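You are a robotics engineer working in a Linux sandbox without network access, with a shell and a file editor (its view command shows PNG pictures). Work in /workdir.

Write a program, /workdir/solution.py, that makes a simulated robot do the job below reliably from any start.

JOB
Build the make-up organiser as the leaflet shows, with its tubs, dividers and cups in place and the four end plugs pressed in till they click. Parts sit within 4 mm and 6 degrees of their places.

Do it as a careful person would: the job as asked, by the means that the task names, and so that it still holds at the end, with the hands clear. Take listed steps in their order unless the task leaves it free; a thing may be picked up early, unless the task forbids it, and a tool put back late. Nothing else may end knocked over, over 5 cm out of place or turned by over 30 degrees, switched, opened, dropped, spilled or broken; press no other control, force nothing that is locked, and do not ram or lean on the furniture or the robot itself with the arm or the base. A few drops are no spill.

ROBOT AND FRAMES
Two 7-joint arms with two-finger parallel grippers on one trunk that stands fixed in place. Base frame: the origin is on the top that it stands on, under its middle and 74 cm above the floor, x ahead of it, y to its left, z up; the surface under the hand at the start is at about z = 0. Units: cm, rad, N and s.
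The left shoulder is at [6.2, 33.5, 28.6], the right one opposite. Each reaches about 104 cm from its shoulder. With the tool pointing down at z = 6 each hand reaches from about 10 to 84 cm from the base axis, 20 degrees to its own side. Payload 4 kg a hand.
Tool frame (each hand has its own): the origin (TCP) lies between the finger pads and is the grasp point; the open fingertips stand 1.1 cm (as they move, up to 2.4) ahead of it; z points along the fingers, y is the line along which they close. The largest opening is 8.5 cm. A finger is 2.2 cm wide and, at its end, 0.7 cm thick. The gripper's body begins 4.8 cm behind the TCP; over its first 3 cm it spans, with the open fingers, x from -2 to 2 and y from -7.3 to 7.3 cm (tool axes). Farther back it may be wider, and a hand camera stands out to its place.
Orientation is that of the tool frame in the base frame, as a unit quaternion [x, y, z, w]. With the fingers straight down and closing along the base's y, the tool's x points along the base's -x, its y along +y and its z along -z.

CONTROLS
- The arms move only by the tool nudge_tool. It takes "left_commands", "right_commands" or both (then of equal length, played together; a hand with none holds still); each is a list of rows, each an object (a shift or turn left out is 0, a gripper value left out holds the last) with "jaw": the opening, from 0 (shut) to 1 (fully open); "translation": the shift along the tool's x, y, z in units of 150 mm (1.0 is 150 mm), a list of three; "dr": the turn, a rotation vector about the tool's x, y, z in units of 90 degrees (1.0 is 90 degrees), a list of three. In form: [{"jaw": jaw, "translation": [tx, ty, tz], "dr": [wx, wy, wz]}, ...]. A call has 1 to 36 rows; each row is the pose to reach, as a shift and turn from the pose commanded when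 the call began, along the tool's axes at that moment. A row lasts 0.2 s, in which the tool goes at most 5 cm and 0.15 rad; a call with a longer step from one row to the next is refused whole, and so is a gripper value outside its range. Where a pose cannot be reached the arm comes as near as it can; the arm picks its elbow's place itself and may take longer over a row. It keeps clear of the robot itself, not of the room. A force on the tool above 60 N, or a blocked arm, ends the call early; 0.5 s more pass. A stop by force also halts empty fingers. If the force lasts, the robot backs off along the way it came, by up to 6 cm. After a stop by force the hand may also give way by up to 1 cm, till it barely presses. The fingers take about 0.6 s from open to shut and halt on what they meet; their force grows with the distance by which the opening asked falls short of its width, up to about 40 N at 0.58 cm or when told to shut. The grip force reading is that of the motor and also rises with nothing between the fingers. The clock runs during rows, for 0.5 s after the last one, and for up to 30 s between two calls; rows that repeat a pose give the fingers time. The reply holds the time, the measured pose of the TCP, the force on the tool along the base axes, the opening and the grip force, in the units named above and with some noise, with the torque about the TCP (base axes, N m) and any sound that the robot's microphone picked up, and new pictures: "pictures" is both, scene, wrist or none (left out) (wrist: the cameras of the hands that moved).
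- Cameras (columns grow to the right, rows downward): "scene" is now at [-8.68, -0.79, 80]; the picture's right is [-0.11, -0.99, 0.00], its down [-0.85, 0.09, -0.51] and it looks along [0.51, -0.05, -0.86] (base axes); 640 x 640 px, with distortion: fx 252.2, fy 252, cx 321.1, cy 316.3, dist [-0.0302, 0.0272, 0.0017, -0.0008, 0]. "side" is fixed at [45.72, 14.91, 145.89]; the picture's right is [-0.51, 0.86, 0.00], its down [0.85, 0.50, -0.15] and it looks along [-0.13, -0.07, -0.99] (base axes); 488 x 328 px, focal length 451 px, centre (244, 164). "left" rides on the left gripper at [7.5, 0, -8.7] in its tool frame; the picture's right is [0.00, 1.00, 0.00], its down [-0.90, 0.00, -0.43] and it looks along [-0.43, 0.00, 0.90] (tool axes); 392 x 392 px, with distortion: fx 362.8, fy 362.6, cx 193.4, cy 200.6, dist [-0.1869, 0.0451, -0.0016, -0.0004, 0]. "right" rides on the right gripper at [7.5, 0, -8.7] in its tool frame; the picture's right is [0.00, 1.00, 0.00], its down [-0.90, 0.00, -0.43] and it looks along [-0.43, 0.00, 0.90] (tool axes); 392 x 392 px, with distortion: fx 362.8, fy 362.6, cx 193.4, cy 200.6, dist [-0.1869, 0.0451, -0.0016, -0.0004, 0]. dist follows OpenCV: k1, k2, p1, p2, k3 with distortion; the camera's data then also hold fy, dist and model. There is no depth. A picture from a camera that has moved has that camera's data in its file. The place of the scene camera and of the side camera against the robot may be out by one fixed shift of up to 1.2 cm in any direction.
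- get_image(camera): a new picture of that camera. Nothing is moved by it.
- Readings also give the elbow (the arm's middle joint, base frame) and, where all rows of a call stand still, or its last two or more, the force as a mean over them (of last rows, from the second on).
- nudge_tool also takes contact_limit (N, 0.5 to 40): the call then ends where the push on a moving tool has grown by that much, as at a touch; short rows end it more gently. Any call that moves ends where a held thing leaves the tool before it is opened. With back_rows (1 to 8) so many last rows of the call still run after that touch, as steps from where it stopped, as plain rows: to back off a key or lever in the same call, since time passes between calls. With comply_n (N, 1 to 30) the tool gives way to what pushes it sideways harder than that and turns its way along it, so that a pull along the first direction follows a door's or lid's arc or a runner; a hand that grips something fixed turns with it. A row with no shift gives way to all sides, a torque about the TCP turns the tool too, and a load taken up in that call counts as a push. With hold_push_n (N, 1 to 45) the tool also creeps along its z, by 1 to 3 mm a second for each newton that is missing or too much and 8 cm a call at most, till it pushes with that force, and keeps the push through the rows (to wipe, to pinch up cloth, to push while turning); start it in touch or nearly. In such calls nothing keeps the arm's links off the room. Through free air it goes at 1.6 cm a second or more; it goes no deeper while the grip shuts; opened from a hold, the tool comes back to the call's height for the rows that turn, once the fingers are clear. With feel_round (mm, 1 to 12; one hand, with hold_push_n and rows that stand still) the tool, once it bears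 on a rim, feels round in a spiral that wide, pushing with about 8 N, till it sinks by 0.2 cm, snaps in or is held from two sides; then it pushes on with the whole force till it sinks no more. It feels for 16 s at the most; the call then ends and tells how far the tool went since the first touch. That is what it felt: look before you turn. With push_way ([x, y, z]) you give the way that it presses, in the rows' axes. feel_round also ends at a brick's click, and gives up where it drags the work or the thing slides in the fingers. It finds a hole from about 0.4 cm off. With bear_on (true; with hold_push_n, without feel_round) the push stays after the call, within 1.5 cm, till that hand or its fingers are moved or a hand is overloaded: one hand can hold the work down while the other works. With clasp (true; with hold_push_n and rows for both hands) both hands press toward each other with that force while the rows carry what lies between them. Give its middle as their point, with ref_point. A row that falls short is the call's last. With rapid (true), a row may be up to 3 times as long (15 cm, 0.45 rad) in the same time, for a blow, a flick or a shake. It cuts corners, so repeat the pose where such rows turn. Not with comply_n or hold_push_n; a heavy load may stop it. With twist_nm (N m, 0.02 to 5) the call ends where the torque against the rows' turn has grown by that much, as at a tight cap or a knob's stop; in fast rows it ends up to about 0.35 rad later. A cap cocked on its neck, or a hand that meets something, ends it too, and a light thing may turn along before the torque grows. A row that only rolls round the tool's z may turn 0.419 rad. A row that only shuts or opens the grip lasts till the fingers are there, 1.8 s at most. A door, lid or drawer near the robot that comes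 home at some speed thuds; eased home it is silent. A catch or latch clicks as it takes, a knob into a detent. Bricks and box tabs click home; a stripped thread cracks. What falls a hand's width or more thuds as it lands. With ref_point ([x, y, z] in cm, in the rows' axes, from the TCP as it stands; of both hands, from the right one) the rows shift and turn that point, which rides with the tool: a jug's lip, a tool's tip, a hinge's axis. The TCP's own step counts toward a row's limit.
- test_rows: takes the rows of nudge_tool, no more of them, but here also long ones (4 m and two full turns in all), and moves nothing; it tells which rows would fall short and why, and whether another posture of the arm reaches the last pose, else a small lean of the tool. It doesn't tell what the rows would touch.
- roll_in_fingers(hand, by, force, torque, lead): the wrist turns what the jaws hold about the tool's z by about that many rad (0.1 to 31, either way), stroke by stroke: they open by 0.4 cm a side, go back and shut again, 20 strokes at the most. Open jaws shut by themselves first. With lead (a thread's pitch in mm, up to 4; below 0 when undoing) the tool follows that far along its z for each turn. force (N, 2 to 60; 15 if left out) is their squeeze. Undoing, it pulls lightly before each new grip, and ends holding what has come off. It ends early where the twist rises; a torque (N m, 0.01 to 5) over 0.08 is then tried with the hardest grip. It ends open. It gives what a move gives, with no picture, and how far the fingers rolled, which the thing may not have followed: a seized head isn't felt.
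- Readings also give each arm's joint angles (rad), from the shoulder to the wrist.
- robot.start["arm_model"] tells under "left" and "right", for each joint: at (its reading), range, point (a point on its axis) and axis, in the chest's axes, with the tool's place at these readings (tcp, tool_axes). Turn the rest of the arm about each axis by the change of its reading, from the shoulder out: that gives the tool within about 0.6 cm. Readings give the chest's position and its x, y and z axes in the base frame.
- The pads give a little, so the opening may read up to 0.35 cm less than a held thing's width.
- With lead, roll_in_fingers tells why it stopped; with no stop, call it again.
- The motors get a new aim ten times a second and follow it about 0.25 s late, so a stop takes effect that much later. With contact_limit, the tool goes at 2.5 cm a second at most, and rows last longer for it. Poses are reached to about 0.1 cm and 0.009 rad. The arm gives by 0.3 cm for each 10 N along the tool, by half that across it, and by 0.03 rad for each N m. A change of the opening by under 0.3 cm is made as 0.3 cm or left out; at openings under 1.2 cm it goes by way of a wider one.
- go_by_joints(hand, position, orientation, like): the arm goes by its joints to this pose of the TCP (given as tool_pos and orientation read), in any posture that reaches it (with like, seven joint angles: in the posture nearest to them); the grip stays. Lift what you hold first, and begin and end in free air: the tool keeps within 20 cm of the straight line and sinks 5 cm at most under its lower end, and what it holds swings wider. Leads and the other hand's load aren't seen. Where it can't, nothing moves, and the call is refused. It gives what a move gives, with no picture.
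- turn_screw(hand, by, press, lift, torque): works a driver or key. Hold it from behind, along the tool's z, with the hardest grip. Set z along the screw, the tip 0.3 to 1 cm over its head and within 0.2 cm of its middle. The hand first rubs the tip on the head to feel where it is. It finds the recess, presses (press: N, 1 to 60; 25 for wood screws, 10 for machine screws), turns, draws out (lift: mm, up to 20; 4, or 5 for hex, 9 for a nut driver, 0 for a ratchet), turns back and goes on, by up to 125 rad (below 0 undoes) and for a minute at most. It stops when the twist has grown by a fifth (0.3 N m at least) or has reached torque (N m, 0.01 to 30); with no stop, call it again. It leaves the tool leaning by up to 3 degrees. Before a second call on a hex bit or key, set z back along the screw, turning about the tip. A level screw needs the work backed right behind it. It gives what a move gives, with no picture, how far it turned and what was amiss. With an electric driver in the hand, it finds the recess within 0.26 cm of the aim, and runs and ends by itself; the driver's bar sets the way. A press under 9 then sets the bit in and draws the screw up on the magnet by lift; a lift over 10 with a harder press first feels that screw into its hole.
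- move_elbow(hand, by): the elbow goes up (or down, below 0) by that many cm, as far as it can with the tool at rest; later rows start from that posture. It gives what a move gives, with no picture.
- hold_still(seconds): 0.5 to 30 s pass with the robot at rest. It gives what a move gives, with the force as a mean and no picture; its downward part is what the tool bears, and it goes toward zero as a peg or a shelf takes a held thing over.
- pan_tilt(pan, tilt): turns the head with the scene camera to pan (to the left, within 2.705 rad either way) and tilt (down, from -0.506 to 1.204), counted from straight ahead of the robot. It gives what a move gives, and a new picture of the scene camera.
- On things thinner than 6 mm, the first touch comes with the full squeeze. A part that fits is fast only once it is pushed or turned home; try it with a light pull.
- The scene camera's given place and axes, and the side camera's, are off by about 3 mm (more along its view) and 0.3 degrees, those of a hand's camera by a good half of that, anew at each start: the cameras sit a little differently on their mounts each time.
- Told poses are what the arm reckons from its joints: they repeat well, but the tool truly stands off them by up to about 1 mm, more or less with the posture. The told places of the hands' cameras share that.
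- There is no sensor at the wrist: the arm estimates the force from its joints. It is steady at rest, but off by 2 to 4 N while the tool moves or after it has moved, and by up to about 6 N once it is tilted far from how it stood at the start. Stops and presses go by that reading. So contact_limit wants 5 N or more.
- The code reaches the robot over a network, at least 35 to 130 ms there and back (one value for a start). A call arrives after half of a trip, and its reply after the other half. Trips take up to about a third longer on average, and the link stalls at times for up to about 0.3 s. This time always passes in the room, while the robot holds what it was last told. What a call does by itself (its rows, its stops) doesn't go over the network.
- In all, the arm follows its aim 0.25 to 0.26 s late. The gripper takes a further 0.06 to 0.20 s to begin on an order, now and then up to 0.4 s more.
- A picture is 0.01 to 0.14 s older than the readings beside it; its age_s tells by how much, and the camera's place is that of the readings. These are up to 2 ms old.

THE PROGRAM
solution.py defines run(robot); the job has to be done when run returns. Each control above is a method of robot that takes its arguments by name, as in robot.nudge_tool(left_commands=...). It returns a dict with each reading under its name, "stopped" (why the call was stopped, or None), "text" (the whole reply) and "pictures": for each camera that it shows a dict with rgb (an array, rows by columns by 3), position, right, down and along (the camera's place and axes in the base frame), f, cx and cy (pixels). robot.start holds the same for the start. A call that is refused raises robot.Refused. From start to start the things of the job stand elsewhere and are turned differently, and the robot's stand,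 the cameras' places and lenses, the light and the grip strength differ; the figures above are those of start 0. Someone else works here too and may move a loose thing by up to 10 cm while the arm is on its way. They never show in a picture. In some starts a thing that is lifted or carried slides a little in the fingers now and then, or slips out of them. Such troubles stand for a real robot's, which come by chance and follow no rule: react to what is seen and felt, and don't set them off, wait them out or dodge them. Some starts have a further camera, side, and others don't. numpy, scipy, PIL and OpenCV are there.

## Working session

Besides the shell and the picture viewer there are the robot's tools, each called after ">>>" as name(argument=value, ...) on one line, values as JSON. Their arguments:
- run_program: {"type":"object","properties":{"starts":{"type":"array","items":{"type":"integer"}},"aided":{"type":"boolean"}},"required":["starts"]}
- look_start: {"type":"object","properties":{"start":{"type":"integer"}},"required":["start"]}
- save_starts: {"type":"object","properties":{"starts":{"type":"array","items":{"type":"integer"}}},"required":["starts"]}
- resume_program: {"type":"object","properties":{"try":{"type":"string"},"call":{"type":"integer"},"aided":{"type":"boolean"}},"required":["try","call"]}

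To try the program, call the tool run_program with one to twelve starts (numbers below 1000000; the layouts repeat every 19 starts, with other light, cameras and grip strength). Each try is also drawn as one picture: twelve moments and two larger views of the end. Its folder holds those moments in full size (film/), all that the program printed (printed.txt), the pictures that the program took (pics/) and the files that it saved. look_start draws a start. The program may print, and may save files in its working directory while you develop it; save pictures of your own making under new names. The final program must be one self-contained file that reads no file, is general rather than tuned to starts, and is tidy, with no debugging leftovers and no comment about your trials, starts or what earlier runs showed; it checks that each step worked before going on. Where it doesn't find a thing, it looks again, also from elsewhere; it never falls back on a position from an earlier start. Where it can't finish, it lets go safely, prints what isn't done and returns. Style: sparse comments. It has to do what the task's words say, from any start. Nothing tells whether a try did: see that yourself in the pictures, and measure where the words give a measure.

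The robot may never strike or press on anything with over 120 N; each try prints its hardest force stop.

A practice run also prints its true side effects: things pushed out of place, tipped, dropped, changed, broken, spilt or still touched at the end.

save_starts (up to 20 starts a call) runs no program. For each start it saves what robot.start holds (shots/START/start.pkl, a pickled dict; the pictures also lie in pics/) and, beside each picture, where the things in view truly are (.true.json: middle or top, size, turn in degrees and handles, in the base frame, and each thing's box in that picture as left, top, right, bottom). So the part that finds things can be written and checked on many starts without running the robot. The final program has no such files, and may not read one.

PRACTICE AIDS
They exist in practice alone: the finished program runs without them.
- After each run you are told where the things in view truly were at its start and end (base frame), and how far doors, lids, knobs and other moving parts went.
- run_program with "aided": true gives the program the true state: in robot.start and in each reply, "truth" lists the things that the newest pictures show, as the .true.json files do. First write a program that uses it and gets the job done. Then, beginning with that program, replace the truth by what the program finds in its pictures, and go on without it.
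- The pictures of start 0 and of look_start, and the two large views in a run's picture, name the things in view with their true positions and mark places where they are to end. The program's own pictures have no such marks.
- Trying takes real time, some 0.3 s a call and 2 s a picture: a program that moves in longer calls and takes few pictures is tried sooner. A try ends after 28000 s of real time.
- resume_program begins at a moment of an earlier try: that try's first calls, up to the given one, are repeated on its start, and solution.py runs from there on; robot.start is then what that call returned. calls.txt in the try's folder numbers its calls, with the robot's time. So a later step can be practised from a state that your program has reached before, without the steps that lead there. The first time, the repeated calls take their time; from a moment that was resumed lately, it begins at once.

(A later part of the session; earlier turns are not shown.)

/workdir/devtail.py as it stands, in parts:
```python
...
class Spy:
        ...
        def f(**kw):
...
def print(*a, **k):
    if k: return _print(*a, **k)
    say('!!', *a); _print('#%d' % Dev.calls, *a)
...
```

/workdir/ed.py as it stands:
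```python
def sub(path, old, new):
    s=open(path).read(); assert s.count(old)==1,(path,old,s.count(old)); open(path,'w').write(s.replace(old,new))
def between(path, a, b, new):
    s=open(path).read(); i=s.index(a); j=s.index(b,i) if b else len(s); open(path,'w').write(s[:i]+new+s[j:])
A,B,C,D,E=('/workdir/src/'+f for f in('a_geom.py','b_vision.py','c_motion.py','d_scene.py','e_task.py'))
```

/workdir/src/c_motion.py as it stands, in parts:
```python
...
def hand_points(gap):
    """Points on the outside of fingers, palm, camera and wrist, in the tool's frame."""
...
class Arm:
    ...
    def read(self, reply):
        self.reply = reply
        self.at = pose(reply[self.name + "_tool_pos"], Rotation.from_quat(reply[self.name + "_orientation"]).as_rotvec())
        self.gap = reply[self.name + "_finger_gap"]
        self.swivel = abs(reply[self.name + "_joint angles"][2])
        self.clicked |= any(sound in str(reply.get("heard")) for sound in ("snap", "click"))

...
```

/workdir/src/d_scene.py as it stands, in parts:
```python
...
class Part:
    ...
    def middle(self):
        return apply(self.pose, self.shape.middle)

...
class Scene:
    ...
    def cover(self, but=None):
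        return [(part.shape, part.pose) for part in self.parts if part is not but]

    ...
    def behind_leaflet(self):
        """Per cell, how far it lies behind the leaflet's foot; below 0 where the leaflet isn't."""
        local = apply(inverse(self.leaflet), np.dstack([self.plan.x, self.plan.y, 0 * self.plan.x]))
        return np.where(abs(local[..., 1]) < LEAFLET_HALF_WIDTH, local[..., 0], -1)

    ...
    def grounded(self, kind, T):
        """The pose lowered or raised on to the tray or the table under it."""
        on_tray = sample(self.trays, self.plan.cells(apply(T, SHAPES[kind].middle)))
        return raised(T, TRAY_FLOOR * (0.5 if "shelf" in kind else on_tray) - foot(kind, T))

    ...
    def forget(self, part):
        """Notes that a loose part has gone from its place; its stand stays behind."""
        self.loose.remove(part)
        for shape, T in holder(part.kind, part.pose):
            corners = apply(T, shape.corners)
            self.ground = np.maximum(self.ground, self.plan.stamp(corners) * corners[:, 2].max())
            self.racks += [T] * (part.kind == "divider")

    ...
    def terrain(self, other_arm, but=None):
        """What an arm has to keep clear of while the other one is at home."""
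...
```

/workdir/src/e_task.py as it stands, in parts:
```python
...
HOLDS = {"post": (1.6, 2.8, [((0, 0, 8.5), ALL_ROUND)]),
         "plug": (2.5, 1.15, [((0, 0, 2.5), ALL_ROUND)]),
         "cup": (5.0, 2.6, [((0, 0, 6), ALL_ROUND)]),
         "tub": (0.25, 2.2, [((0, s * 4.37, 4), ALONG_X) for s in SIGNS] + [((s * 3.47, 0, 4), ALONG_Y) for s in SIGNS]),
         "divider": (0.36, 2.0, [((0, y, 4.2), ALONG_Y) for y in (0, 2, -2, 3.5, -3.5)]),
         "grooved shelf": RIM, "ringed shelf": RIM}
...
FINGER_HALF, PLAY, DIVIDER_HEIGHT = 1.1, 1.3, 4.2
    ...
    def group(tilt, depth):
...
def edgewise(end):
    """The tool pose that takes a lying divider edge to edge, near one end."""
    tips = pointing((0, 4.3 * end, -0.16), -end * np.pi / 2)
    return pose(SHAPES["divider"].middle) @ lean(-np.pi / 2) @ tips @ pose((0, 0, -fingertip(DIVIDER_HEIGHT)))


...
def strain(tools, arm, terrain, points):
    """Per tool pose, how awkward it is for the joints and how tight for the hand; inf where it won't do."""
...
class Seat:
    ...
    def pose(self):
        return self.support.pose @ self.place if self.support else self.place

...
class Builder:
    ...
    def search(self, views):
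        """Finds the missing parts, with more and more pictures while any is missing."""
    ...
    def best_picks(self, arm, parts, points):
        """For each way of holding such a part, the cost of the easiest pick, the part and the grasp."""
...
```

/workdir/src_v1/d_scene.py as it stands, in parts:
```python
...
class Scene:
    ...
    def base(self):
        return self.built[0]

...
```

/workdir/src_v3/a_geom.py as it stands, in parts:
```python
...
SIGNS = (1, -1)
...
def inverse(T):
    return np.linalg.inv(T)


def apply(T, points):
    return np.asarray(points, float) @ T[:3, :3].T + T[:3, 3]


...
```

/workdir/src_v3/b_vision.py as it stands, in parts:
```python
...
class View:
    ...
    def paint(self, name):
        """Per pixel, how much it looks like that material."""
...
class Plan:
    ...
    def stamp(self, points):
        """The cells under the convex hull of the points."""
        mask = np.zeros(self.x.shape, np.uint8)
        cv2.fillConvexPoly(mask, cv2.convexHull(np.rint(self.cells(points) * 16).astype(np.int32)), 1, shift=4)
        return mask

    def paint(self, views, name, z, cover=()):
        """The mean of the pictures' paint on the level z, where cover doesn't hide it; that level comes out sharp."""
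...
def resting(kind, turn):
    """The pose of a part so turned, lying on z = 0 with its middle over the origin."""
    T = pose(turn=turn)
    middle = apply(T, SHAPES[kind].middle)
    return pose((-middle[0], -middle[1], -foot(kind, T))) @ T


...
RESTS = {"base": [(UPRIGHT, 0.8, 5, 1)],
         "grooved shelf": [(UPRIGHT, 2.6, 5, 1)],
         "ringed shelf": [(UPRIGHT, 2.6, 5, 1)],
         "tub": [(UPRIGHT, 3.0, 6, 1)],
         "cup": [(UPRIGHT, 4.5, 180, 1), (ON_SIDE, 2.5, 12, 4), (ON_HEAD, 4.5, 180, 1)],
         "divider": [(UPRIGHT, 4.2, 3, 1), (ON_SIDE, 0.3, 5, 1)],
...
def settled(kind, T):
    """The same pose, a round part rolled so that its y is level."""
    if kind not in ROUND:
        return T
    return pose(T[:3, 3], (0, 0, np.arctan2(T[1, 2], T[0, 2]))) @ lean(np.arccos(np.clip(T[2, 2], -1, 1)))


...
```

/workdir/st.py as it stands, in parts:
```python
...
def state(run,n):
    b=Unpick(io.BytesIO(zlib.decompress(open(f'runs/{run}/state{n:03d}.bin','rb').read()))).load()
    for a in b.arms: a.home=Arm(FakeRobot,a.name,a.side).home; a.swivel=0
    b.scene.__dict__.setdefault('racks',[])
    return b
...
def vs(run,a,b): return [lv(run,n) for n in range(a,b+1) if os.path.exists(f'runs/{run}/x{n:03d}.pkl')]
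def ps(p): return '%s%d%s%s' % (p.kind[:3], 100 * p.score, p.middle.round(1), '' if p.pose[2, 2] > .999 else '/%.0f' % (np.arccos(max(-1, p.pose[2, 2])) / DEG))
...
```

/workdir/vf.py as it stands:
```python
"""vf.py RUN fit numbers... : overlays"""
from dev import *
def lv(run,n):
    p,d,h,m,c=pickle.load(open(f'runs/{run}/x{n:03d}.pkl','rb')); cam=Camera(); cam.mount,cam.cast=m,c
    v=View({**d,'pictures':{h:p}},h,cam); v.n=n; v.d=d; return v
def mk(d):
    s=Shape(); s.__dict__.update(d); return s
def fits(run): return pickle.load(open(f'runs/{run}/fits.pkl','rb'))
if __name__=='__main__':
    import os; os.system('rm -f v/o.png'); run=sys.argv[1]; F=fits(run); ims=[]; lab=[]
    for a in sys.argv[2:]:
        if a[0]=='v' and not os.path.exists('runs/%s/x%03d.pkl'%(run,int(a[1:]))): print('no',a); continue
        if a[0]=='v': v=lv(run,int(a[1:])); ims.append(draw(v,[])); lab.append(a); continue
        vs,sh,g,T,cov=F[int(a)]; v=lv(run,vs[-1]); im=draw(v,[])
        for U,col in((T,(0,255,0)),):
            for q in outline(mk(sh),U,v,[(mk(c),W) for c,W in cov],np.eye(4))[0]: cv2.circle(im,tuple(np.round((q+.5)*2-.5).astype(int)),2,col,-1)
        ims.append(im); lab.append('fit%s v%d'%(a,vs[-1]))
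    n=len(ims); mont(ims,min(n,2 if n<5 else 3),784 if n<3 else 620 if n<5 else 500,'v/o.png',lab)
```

```bash
cd /workdir && cat > mc.py <<'EOF'
from st import *
import time
def first(run,kind):
    return int(re.search(r'== %s after call (\d+)'%kind,open(f'runs/{run}/log.txt').read()).group(1))
def cases(s,kind,N,seed=0):
    run='015_start%d'%s; b=state(run,first(run,kind)); b.in_a_row=0; sc=b.scene; rng=np.random.default_rng(s+seed)
    P=[q for q in sc.loose if q.kind==kind]; G=sc.ground.copy()
    k=0
    while k<N:
        src=P[rng.integers(len(P))]; a=rng.uniform(0,2*np.pi)
        if rng.random()<.5: xy=src.middle[:2]+rng.uniform(5,10)*np.array([np.cos(a),np.sin(a)])
        else: xy=src.middle[:2]+rng.uniform(0,.8)**2*(sc.built[0].middle[:2]-src.middle[:2])+rng.normal(0,2,2)
        rest=RESTS[kind][rng.integers(len(RESTS[kind]))][0]
        T=sc.grounded(kind,pose((*xy,0),(0,0,rng.uniform(0,2*np.pi)))@resting(kind,rest)); p=Part(kind,settled(kind,T))
        loose=list(sc.loose); sc.ground=G.copy(); sc.forget(src)
        m=sc.plan.stamp(p.corners)>0
        busy=np.max([sc.plan.stamp(q.corners) for q in sc.parts],0)|(sc.ground>1)|(sc.behind_leaflet()>0)
        if not busy[m].any() and np.hypot(xy[0]-6,abs(xy[1])-33)>8 and xy[0]>6:
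            sc.loose.append(p); k+=1; yield b,p
        sc.loose=loose
if __name__=='__main__':
    kind=sys.argv[1]; N=int(sys.argv[2]); bad=n=0
    for s in map(int,sys.argv[3:]):
        for b,p in cases(s,kind,N):
            pts=hand_points(HOLDS[kind][0]+PLAY); n+=1
            if not any(b.best_picks(a,[p],pts) for a in b.arms):
                bad+=1; base=b.scene.built[0]; l=apply(inverse(base.pose),p.middle); gap=np.hypot(max(abs(l[0])-11,0),max(abs(l[1])-6.5,0))
                print(s,ps(p)[6:],'stack %.1f'%gap,'shoulder %.0f'%np.hypot(p.middle[0]-6,abs(p.middle[1])-33),flush=True)
    print(bad,'of',n)
EOF
(python mc.py plug 25 1 7 11 12 > v/a.txt & python mc.py plug 25 13 15 16 18 > v/b.txt; wait); cat v/a.txt v/b.txt | tr -s ' ' | paste - - 
```

```text
1 [30.6 28. 1.7]/90 stack 8.7 shoulder 25	1 [29.3 23.6 1.2]/90 stack 5.3 shoulder 25
1 [28.6 -4.5 1.2]/90 stack 6.5 shoulder 36	1 [36. 22.6 1.2]/90 stack 2.7 shoulder 32
1 [38.1 -7.2 1.7]/180 stack 5.1 shoulder 41	1 [24.4 25.8 1.2]/90 stack 10.4 shoulder 20
1 [ 18.1 -11.7 1.2]/180 stack 19.1 shoulder 24	1 [34.1 -4.5 1.2]/68 stack 2.2 shoulder 40
1 [39.8 30.3 1.8]/90 stack 10.0 shoulder 34	1 [32.9 -0. 1.2]/68 stack 1.7 shoulder 43
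1 [25.9 -3.5 1.2]/90 stack 9.0 shoulder 36	1 [ 9.4 -9.2 1.2]/90 stack 26.3 shoulder 24
7 [32.8 -4.8 1.2]/90 stack 3.1 shoulder 39	7 [24.8 30.3 1.8]/90 stack 9.8 shoulder 19
7 [24.2 -4. 1.2]/68 stack 3.4 shoulder 34	7 [34.7 25.2 1.2]/90 stack 4.9 shoulder 30
7 [32.7 23. 1.2]/90 stack 2.5 shoulder 29	7 [33.6 -3.4 1.2]/180 stack 1.6 shoulder 40
7 [29.5 26. 1.2]/90 stack 5.0 shoulder 25	7 [30.3 27.5 1.8]/90 stack 6.6 shoulder 25
7 [33.9 24.9 1.2]/180 stack 4.5 shoulder 29	7 [31.5 22.9 1.2]/90 stack 2.2 shoulder 27
11 [20.1 14.4 1.2]/68 stack 5.5 shoulder 23	11 [ 29.2 -14.4 1.2]/90 stack 3.5 shoulder 30
11 [ 32.4 -15.8 1.2]/68 stack 2.8 shoulder 32	11 [28.7 10.7 1.2]/68 stack 3.7 shoulder 32
11 [27.4 16.3 1.8]/90 stack 7.5 shoulder 27	12 [ 33. -16.8 1.7]/68 stack 15.3 shoulder 31
12 [29.8 15.2 1.2]/68 stack 3.9 shoulder 30	29 of 100
13 [26.3 -7.7 1.2]/90 stack 13.5 shoulder 32	13 [22.4 24.5 1.2]/180 stack 15.3 shoulder 19
13 [ 23.1 -21.8 1.8]/90 stack 24.1 shoulder 20	13 [22.2 28.9 1.2]/180 stack 17.8 shoulder 17
13 [21.2 35.4 1.2]/90 stack 23.1 shoulder 15	13 [38.2 -8.6 1.2]/90 stack 4.8 shoulder 40
15 [39.6 20.9 1.2]/68 stack 3.3 shoulder 36	15 [26.4 25.9 1.2]/90 stack 8.4 shoulder 22
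15 [26.2 23.4 1.2]/68 stack 5.9 shoulder 22	15 [35.2 -7.5 1.8]/90 stack 3.1 shoulder 39
15 [42.7 -4.8 1.2]/90 stack 3.3 shoulder 46	15 [42.2 -6.7 1.2]/180 stack 3.6 shoulder 45
16 [38.4 10.4 1.2]/90 stack 3.5 shoulder 39	16 [ 37.3 -21.3 1.7]/90 stack 5.6 shoulder 33
16 [30.4 10.2 1.2]/90 stack 9.0 shoulder 33	16 [ 34.5 -28.6 1.7]/68 stack 12.2 shoulder 29
16 [ 35.9 -23.7 1.8]/90 stack 7.4 shoulder 31	18 [28. 18.1 1.2]/90 stack 2.2 shoulder 27
18 [24.9 21.4 1.7]/68 stack 4.3 shoulder 22	18 [ 26.7 -10.9 1.2]/90 stack 11.2 shoulder 30
18 [41.6 29. 1.8]/90 stack 18.2 shoulder 36	18 [ 24.4 -10.2 1.2]/90 stack 11.6 shoulder 29
18 [36.2 26.9 1.7]/90 stack 13.8 shoulder 31	18 [15.2 -9.5 1.2]/90 stack 15.2 shoulder 25
18 [22.9 29.3 1.8]/90 stack 12.4 shoulder 17	25 of 100
```

```bash
cd /workdir && python - <<'EOF'
from ed import *
sub('mc.py',"return int(re.search(r'== %s after call (\\d+)'%kind,open(f'runs/{run}/log.txt').read()).group(1))","return int(re.findall(r'== %s after call (\\d+)'%kind,open(f'runs/{run}/log.txt').read())[-4 if kind=='post' else 0])")
sub('mc.py',"if not any(b.best_picks(a,[p],pts) for a in b.arms):","flat=kind=='divider' and p.pose[2,2]<.5\n            if not any(np.isfinite(strain(np.array([p.pose@edgewise(e) for e in SIGNS]),a,b.terrain(a,p),hand_points(DIVIDER_HEIGHT+PLAY))).any() if flat else b.best_picks(a,[p],pts) for a in b.arms):")
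EOF
(for k in post divider; do python mc.py $k 12 1 7 11 13 15 16 18; done > v/a.txt & (python mc.py cup 14 1 11 12 13 16 18; python mc.py tub 12 1 7 11 13 15 16 18) > v/b.txt; wait); cat v/a.txt v/b.txt | tr -s ' ' | sed 's/stack/s/;s/shoulder/h/' | paste - - - -
```

```text
1 [32.4 39.5 1.3]/90 s 19.7 h 27	1 [14.5 45.2 0.8]/90 s 31.2 h 15	1 [ 15.3 -24.1 0.8]/90 s 29.2 h 13	1 [ 31. -21.6 1.3]/90 s 19.8 h 28
1 [29.6 30.4 1.3]/90 s 11.1 h 24	1 [15.8 47.3 0.8]/90 s 32.3 h 17	7 [ 28.1 -27.7 1.3]/90 s 26.3 h 23	7 [22.6 44.5 0.8]/90 s 24.1 h 20
11 [ 14.4 -29.8 0.8]/90 s 24.6 h 9	11 [15. 41.3 1.3]/90 s 32.5 h 12	11 [19.1 38. 1.3]/90 s 28.3 h 14	13 [ 17. -31.6 0.8]/90 s 35.5 h 11
13 [ 24.6 -37.4 1.3]/90 s 36.5 h 19	13 [ 25.3 -21.8 1.3]/90 s 22.7 h 22	13 [26.7 51.6 1.3]/90 s 35.1 h 28	15 [ 25.9 -32.1 1.3]/90 s 27.5 h 20
15 [ 19.5 -28. 1.3]/90 s 24.3 h 14	16 [ 22.1 -38.2 0.8]/90 s 25.1 h 17	16 [30.2 7.9 0.8]/90 s 7.4 h 35	16 [ 28.1 -47.8 1.3]/90 s 32.1 h 27
18 [ 18.6 -25.8 1.3]/90 s 28.0 h 15	18 [ 22.1 -22.6 1.3]/90 s 23.6 h 19	18 [ 13. -26.3 0.8]/90 s 31.1 h 10	18 [ 16.1 -32.9 1.3]/90 s 35.4 h 10
18 [28.7 39.8 1.3]/90 s 23.0 h 24	25 of 84	1 [35.3 33.7 0.7]/90 s 13.8 h 29	1 [28.3 -9.9 0.7]/90 s 9.6 h 32
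1 [18.5 36.5 2.6] s 21.9 h 13	7 [28.7 -6.4 2.6] s 5.2 h 35	7 [22.9 30.9 0.2]/90 s 11.2 h 17	11 [26.6 10.5 2.1] s 2.3 h 30
11 [ 28.7 -12.5 2.1] s 2.2 h 31	11 [13. 25.3 2.1] s 18.5 h 10	13 [31.7 27.7 0.7]/90 s 10.8 h 26	15 [33.3 32.1 0.7]/90 s 14.7 h 27
15 [31.6 29.1 0.7]/90 s 11.7 h 26	15 [ 16.6 -13.2 0.2]/90 s 12.9 h 22	15 [25.8 29.9 2.6] s 12.5 h 20	16 [35. 6.7 2.1] s 3.1 h 39
16 [ 39.6 -33.9 0.7]/90 s 18.2 h 34	16 [ 23.7 -25.2 0.7]/90 s 13.9 h 19	16 [31.4 7.2 0.2]/90 s 5.9 h 36	18 [27.1 19.6 0.2]/90 s 3.3 h 25
18 [17.1 29. 0.2]/90 s 14.4 h 12	18 [24.7 39.3 2.6] s 22.3 h 20	20 of 84	1 [44.4 26.2 2.5]/90 s 5.5 h 39
13 [43.1 -7.7 2.5]/90 s 4.3 h 45	2 of 84	11 [ 19.3 -51.2 2. ] s 40.8 h 23	15 [16.6 51.3 2. ] s 35.1 h 21
16 [ 21.1 -48.7 2. ] s 34.8 h 22	16 [ 27.7 -55. 2. ] s 39.1 h 31	18 [ 16.5 -41.8 2.5] s 43.3 h 14	5 of 84
```

```bash
cd /workdir && cat > a_.py <<'EOF'
from st import *
ims=[]
for run,n,a,z in (('015_start13',306,294,306),('015_start1',133,116,129),('015_start17',216,203,216)):
    n=min(int(f[-7:-4]) for f in glob.glob(f'runs/{run}/state*.bin') if int(f[-7:-4])>=z-2)
    b=state(run,n); sc=b.scene; V=vs(run,a,z)[:12]
    for v in V: v.paint('wood'); v._paints['edge']=abs(v.grain).astype(np.float32); v._paints['one']=np.ones_like(v._paints['wood'])
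    e=sc.plan.paint(V,'edge',.5,sc.cover()); one=sc.plan.paint(V,'one',.5,sc.cover())
    im=np.dstack([np.clip(e*600,0,255),sc.trays*60+(sc.trays>0)*(cv2.blur(e,(3,3))<.1)*(one>.9)*120,sc.bare*100]).astype(np.uint8)
    ims.append(im.transpose(1,0,2)[::-1,::-1][60:420,90:750])
cv2.imwrite('v/o.png',np.vstack(ims)[...,::-1])
EOF
python a_.py
```

```text
(no output)
```

View /workdir/v/o.png

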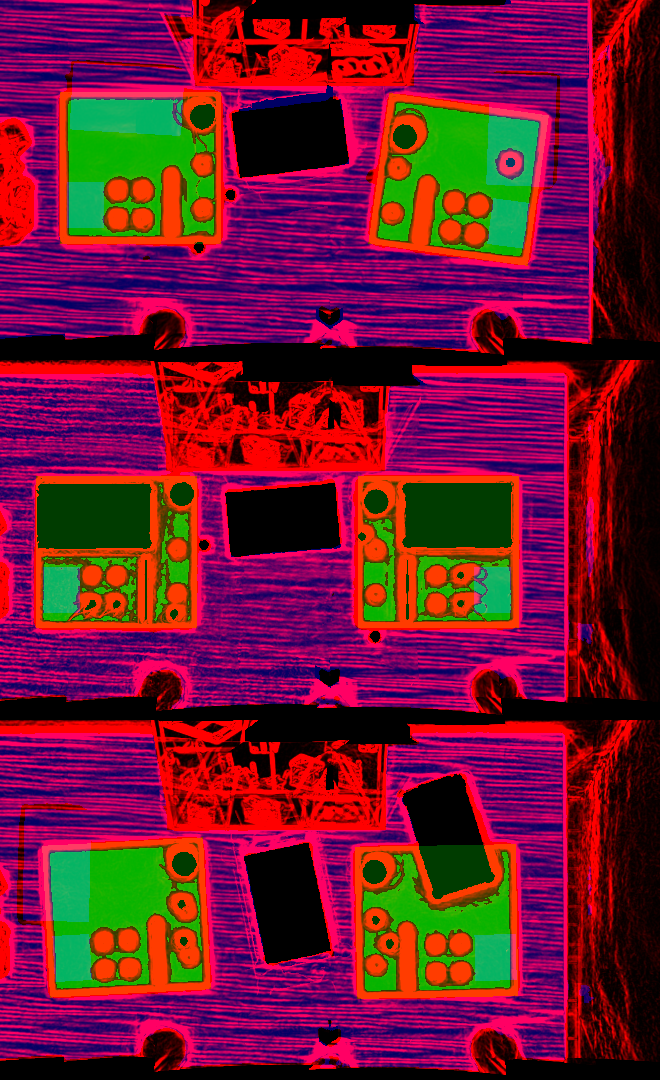

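```bash
cd /workdir && ls && wc -l src/*.py && cat src/a_geom.py
```

```text
a_.py
dev.py
devtail.py
ds.py
ed.py
ev.sh
ex1.py
ex2.py
ex3.py
exlib.py
g1.pkl
g1.py
g2.py
g3.py
g4.py
lg.sh
lib.py
mc.py
mk.py
mont.py
ortho.py
pics
rs.py
runs
shots
sl.py
solution.py
src
src_v1
src_v2
src_v3
st.py
start0
t1.py
t2.py
t3.py
t5.py
t6.py
v
vf.py
  270 src/a_geom.py
  399 src/b_vision.py
  212 src/c_motion.py
  207 src/d_scene.py
  615 src/e_task.py
 1703 total
"""Builds the make-up organiser with two arms, guided by the cameras on their hands."""
from itertools import chain, product

import cv2
import numpy as np
from scipy.spatial.transform import Rotation

DEG = np.pi / 180
SIGNS = (1, -1)


# ---------------------------------------------------------------- poses (4 x 4 matrices, cm)

def pose(shift=(0, 0, 0), turn=(0, 0, 0)):
    T = np.eye(4)
    T[:3, :3] = cv2.Rodrigues(np.array(turn, float))[0]
    T[:3, 3] = shift
    return T


def spin(angle):
    return pose(turn=(0, 0, angle))


def lean(angle):
    return pose(turn=(0, angle, 0))


def raised(T, by):
    return pose((0, 0, by)) @ T


def inverse(T):
    return np.linalg.inv(T)


def apply(T, points):
    return np.asarray(points, float) @ T[:3, :3].T + T[:3, 3]


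def turn_of(T):
    return Rotation.from_matrix(T[:3, :3]).as_rotvec()


def distance(A, B):
    return np.linalg.norm(A[:3, 3] - B[:3, 3])


def heading_of(T):
    return np.arctan2(-T[0, 1], T[1, 1])


def ramp(value, low, high):
    return np.clip((value - low) / (high - low), 0, 1)


DOWN = lean(np.pi)


# ---------------------------------------------------------------- shapes

class Shape:
    """A rigid thing as the edges that a camera sees and the solids that hide or obstruct."""

    def __init__(self, paint=None):
        self.paint = paint
        self.points, self.tangents = np.zeros((0, 3)), np.zeros((0, 3))
        self.boxes, self.tubes, self.hulls = [], [], []

    def _add(self, points, tangents):
        self.points = np.vstack([self.points, points])
        self.tangents = np.vstack([self.tangents, tangents])

    def line(self, a, b, pitch=0.6):
        a, b = np.array(a, float), np.array(b, float)
        length = np.linalg.norm(b - a)
        n = int(np.ceil(length / pitch))
        self._add(a + np.outer((np.arange(n) + 0.5) / n, b - a), np.tile((b - a) / length, (n, 1)))

    def ring(self, x, y, r, z, n=24):
        a = np.arange(n) * 2 * np.pi / n
        self._add(np.c_[x + r * np.cos(a), y + r * np.sin(a), np.full(n, z)], np.c_[-np.sin(a), np.cos(a), 0 * a])

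    def rect(self, x, y, half_x, half_y, z, corner, pitch=0.6):
        for s in SIGNS:
            self.line((x - half_x + corner, y + s * half_y, z), (x + half_x - corner, y + s * half_y, z), pitch)
            self.line((x + s * half_x, y - half_y + corner, z), (x + s * half_x, y + half_y - corner, z), pitch)

    def box(self, xs, ys, zs):
        self.boxes.append([min(xs), min(ys), min(zs), max(xs), max(ys), max(zs)])
        self.hulls.append(np.array(list(product(xs, ys, zs)), float))

    def tube(self, x, y, bore, r, z0, z1):
        self.tubes.append([x, y, bore, r, z0, z1])
        around = np.arange(12) * np.pi / 6
        self.hulls.append(np.array([(x + r * np.cos(a), y + r * np.sin(a), z) for a in around for z in (z0, z1)]))

    def include(self, other, shift):
        x, y, z = shift
        self._add(other.points + shift, other.tangents)
        self.boxes += [np.add(box, (x, y, z, x, y, z)) for box in other.boxes]
        self.tubes += [np.add(tube, (x, y, 0, 0, z, z)) for tube in other.tubes]
        self.hulls += [hull + shift for hull in other.hulls]

    @property
    def corners(self):
        return np.vstack(self.hulls)

    @property
    def middle(self):
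        return (self.corners.min(0) + self.corners.max(0)) / 2

    def edges(self, eye):
        """The fixed edges plus the outlines of the round solids as seen from the eye."""
        points, tangents = [self.points], [self.tangents]
        for x, y, _, r, z0, z1 in self.tubes:
            n = max(3, int((z1 - z0) / 0.5))
            z = z0 + (np.arange(n) + 0.5) / n * (z1 - z0)
            toward = np.arctan2(eye[1] - y, eye[0] - x)
            half = np.arccos(min(1, r / np.hypot(eye[0] - x, eye[1] - y)))
            for a in (toward + half, toward - half):
                points.append(np.c_[np.full(n, x + r * np.cos(a)), np.full(n, y + r * np.sin(a)), z])
                tangents.append(np.tile((0, 0, 1.0), (n, 1)))
        return np.vstack(points), np.vstack(tangents)

    def hides(self, points, eye, grow):
        """Which points are hidden from the eye by the solids, these grown by a margin."""
        ray = eye - points
        ray[abs(ray) < 1e-9] = 1e-9
        hidden = np.zeros(len(points), bool)
        if self.boxes:
            boxes = np.array(self.boxes)
            a = (boxes[:, :3] - grow - points[:, None]) / ray[:, None]
            b = (boxes[:, 3:] + grow - points[:, None]) / ray[:, None]
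            enter, leave = np.minimum(a, b).max(2), np.maximum(a, b).min(2)
            hidden |= ((leave > np.maximum(enter, 0)) & (enter < 1)).any(1)
        if self.tubes:
            x, y, bore, r, z0, z1 = np.array(self.tubes).T
            a, b = (z0 - grow - points[:, 2:]) / ray[:, 2:], (z1 + grow - points[:, 2:]) / ray[:, 2:]
            enter, leave = np.maximum(np.minimum(a, b), 0), np.minimum(np.maximum(a, b), 1)
            origin = (points[:, :1] - x) + 1j * (points[:, 1:2] - y)
            along = ray[:, :1] + 1j * ray[:, 1:2]
            nearest = np.clip(-(origin / along).real, enter, np.maximum(enter, leave))
            farthest = np.maximum(abs(origin + enter * along), abs(origin + leave * along))
            hidden |= ((leave > enter) & (abs(origin + nearest * along) < r + grow) & (farthest > bore - grow)).any(1)
        return hidden


SOCKETS = [(a * 9.8, b * 5.3) for a, b in product(SIGNS, SIGNS)]


def add_sockets(shape, z0, z1):
    for x, y in SOCKETS:
        shape.tube(x, y, 0.8, 1.25, z0, z1)
        shape.ring(x, y, 0.8, z1)
        shape.ring(x, y, 1.25, z1)


def make_base():
    shape = Shape("black")
    shape.box((-11, 11), (-6.5, 6.5), (0, 0.8))
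    shape.rect(0, 0, 11, 6.5, 0.8, 0.3)
    shape.rect(0, 0, 11, 6.5, 0, 0.3)
    add_sockets(shape, 0.8, 2.6)
    for x, s in product((4.09, -4.09), SIGNS):
        shape.box((x + s * 3.76, x + s * 3.99), (-4.87, 4.87), (0.8, 1.27))
        shape.box((x - 3.99, x + 3.99), (s * 4.64, s * 4.87), (0.8, 1.27))
        for z in (0.8, 1.27):
            shape.rect(x, 0, 3.875 + 0.115 * s, 4.755 + 0.115 * s, z, 0.3, 1.2)
    return shape


def make_shelf(ringed):
    shape = Shape("black")
    shape.box((-11, 11), (-6.5, 6.5), (1.4, 1.8))
    shape.rect(0, 0, 11, 6.5, 1.4, 0.3)
    add_sockets(shape, 0, 3.4)
    for x, y in SOCKETS:
        shape.ring(x, y, 1.25, 0)
    for s in SIGNS:
        shape.box((-8.62, 8.62), (s * 6.2, s * 6.5), (1.8, 3.4))
        shape.box((s * 10.7, s * 11), (-4.12, 4.12), (1.8, 3.4))
        for inset, z in ((0, 3.4), (0.3, 3.4), (0.3, 1.8)):
            shape.line((-8.62, s * (6.5 - inset), z), (8.62, s * (6.5 - inset), z))
            shape.line((s * (11 - inset), -4.12, z), (s * (11 - inset), 4.12, z))
        if ringed:
            shape.tube(s * 4.2, 0, 2.66, 2.94, 1.8, 2.6)
            for r, z in product((2.66, 2.94), (1.8, 2.6)):
                shape.ring(s * 4.2, 0, r, z, 32)
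            continue
        for end, flank in product(SIGNS, SIGNS):
            xs = (s * 3.4 + flank * 0.27, s * 3.4 + flank * 0.56)
            shape.box(xs, (end * 5.43, end * 6.2), (1.8, 3.4))
            shape.line((xs[0], end * 5.43, 3.4), (xs[1], end * 5.43, 3.4))
            for x in xs:
                shape.line((x, end * 5.5, 3.4), (x, end * 6.15, 3.4), 0.22)
                shape.line((x, end * 5.43, 2.0), (x, end * 5.43, 3.3), 0.45)
    return shape


def make_post():
    shape = Shape("gold")
    shape.tube(0, 0, 0, 0.8, 0.15, 8.35)
    for r, z in ((0.645, 0), (0.8, 0.15), (0.8, 8.35), (0.645, 8.5)):
        shape.ring(0, 0, r, z)
    return shape


def make_plug():
    shape = Shape("gold")
    shape.tube(0, 0, 0, 0.78, 0.05, 1.2)
    shape.tube(0, 0, 0, 1.25, 1.2, 2.2)
    shape.box((-0.66, 0.66), (-0.66, 0.66), (2.2, 2.5))
    for r, z in ((0.78, 0.05), (1.25, 1.2), (1.25, 2.2), (0.95, 2.5)):
        shape.ring(0, 0, r, z, 32)
    return shape


def make_cup():
    shape = Shape("pink")
    shape.tube(0, 0, 2.23, 2.5, 0.35, 6)
    shape.tube(0, 0, 0, 2.5, 0, 0.35)
    for r, z in ((2.5, 0), (2.23, 0.35), (2.23, 6), (2.5, 6)):
        shape.ring(0, 0, r, z, 40)
    return shape


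def make_tub():
    shape = Shape("pink")
    shape.box((-3.3, 3.3), (-4.2, 4.2), (0, 0.3))
    for s in SIGNS:
        shape.box((s * 3.34, s * 3.6), (-4.5, 4.5), (0.25, 3.95))
        shape.box((-3.6, 3.6), (s * 4.24, s * 4.5), (0.25, 3.95))
    for inset, z in ((0, 0.25), (0, 3.95), (0.26, 3.95)):
        shape.rect(0, 0, 3.6 - inset, 4.5 - inset, z, 0.8, 0.4)
    return shape


def make_divider():
    shape = Shape("pink")
    shape.box((-0.18, 0.18), (-6, 6), (0, 4.2))
    for s, z in product(SIGNS, (0, 4.2)):
        shape.line((s * 0.18, -5.9, z), (s * 0.18, 5.9, z))
        shape.line((-0.15, s * 6, z), (0.15, s * 6, z), 0.1)
    for a, b in product(SIGNS, SIGNS):
        shape.line((a * 0.18, b * 6, 0.2), (a * 0.18, b * 6, 4.0), 0.5)
    return shape


SHAPES = {"base": make_base(), "grooved shelf": make_shelf(False), "ringed shelf": make_shelf(True),
          "post": make_post(), "plug": make_plug(), "cup": make_cup(), "tub": make_tub(), "divider": make_divider()}
ROUND = ("post", "plug", "cup")
HOLDERS = {"post": Shape(), "divider": Shape()}
HOLDERS["post"].tube(0, 0, 0, 1.2, 0, 1.6)
HOLDERS["divider"].box((-0.55, 0.55), (-6.4, 6.4), (0, 1.2))


def fingertip(gap):
    """How far the fingertips stand ahead of the tool's origin."""
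    return np.sqrt(5.7 ** 2 - (gap / 2 - 0.55) ** 2) - 3.28


def make_hand(gap):
    shape, tip, half = Shape(), fingertip(gap), gap / 2
    for s in SIGNS:
        shape.box((-1.1, 1.1), (s * half, s * (half + 0.7)), (tip - 3.75, tip))
        for back, out, wide in ((1.2, 1.35, 0.9), (2.5, 1.9, 1.2), (3.8, 3.0, 1.8)):
            shape.box((-wide, wide), (s * (half + 0.3), s * (half + out)), (tip - back - 3, tip - back))
    shape.box((-2, 2), (-5.6 - 0.2 * gap, 5.6 + 0.2 * gap), (-9, min(-4.8, tip - 6.5)))
    return shape
```

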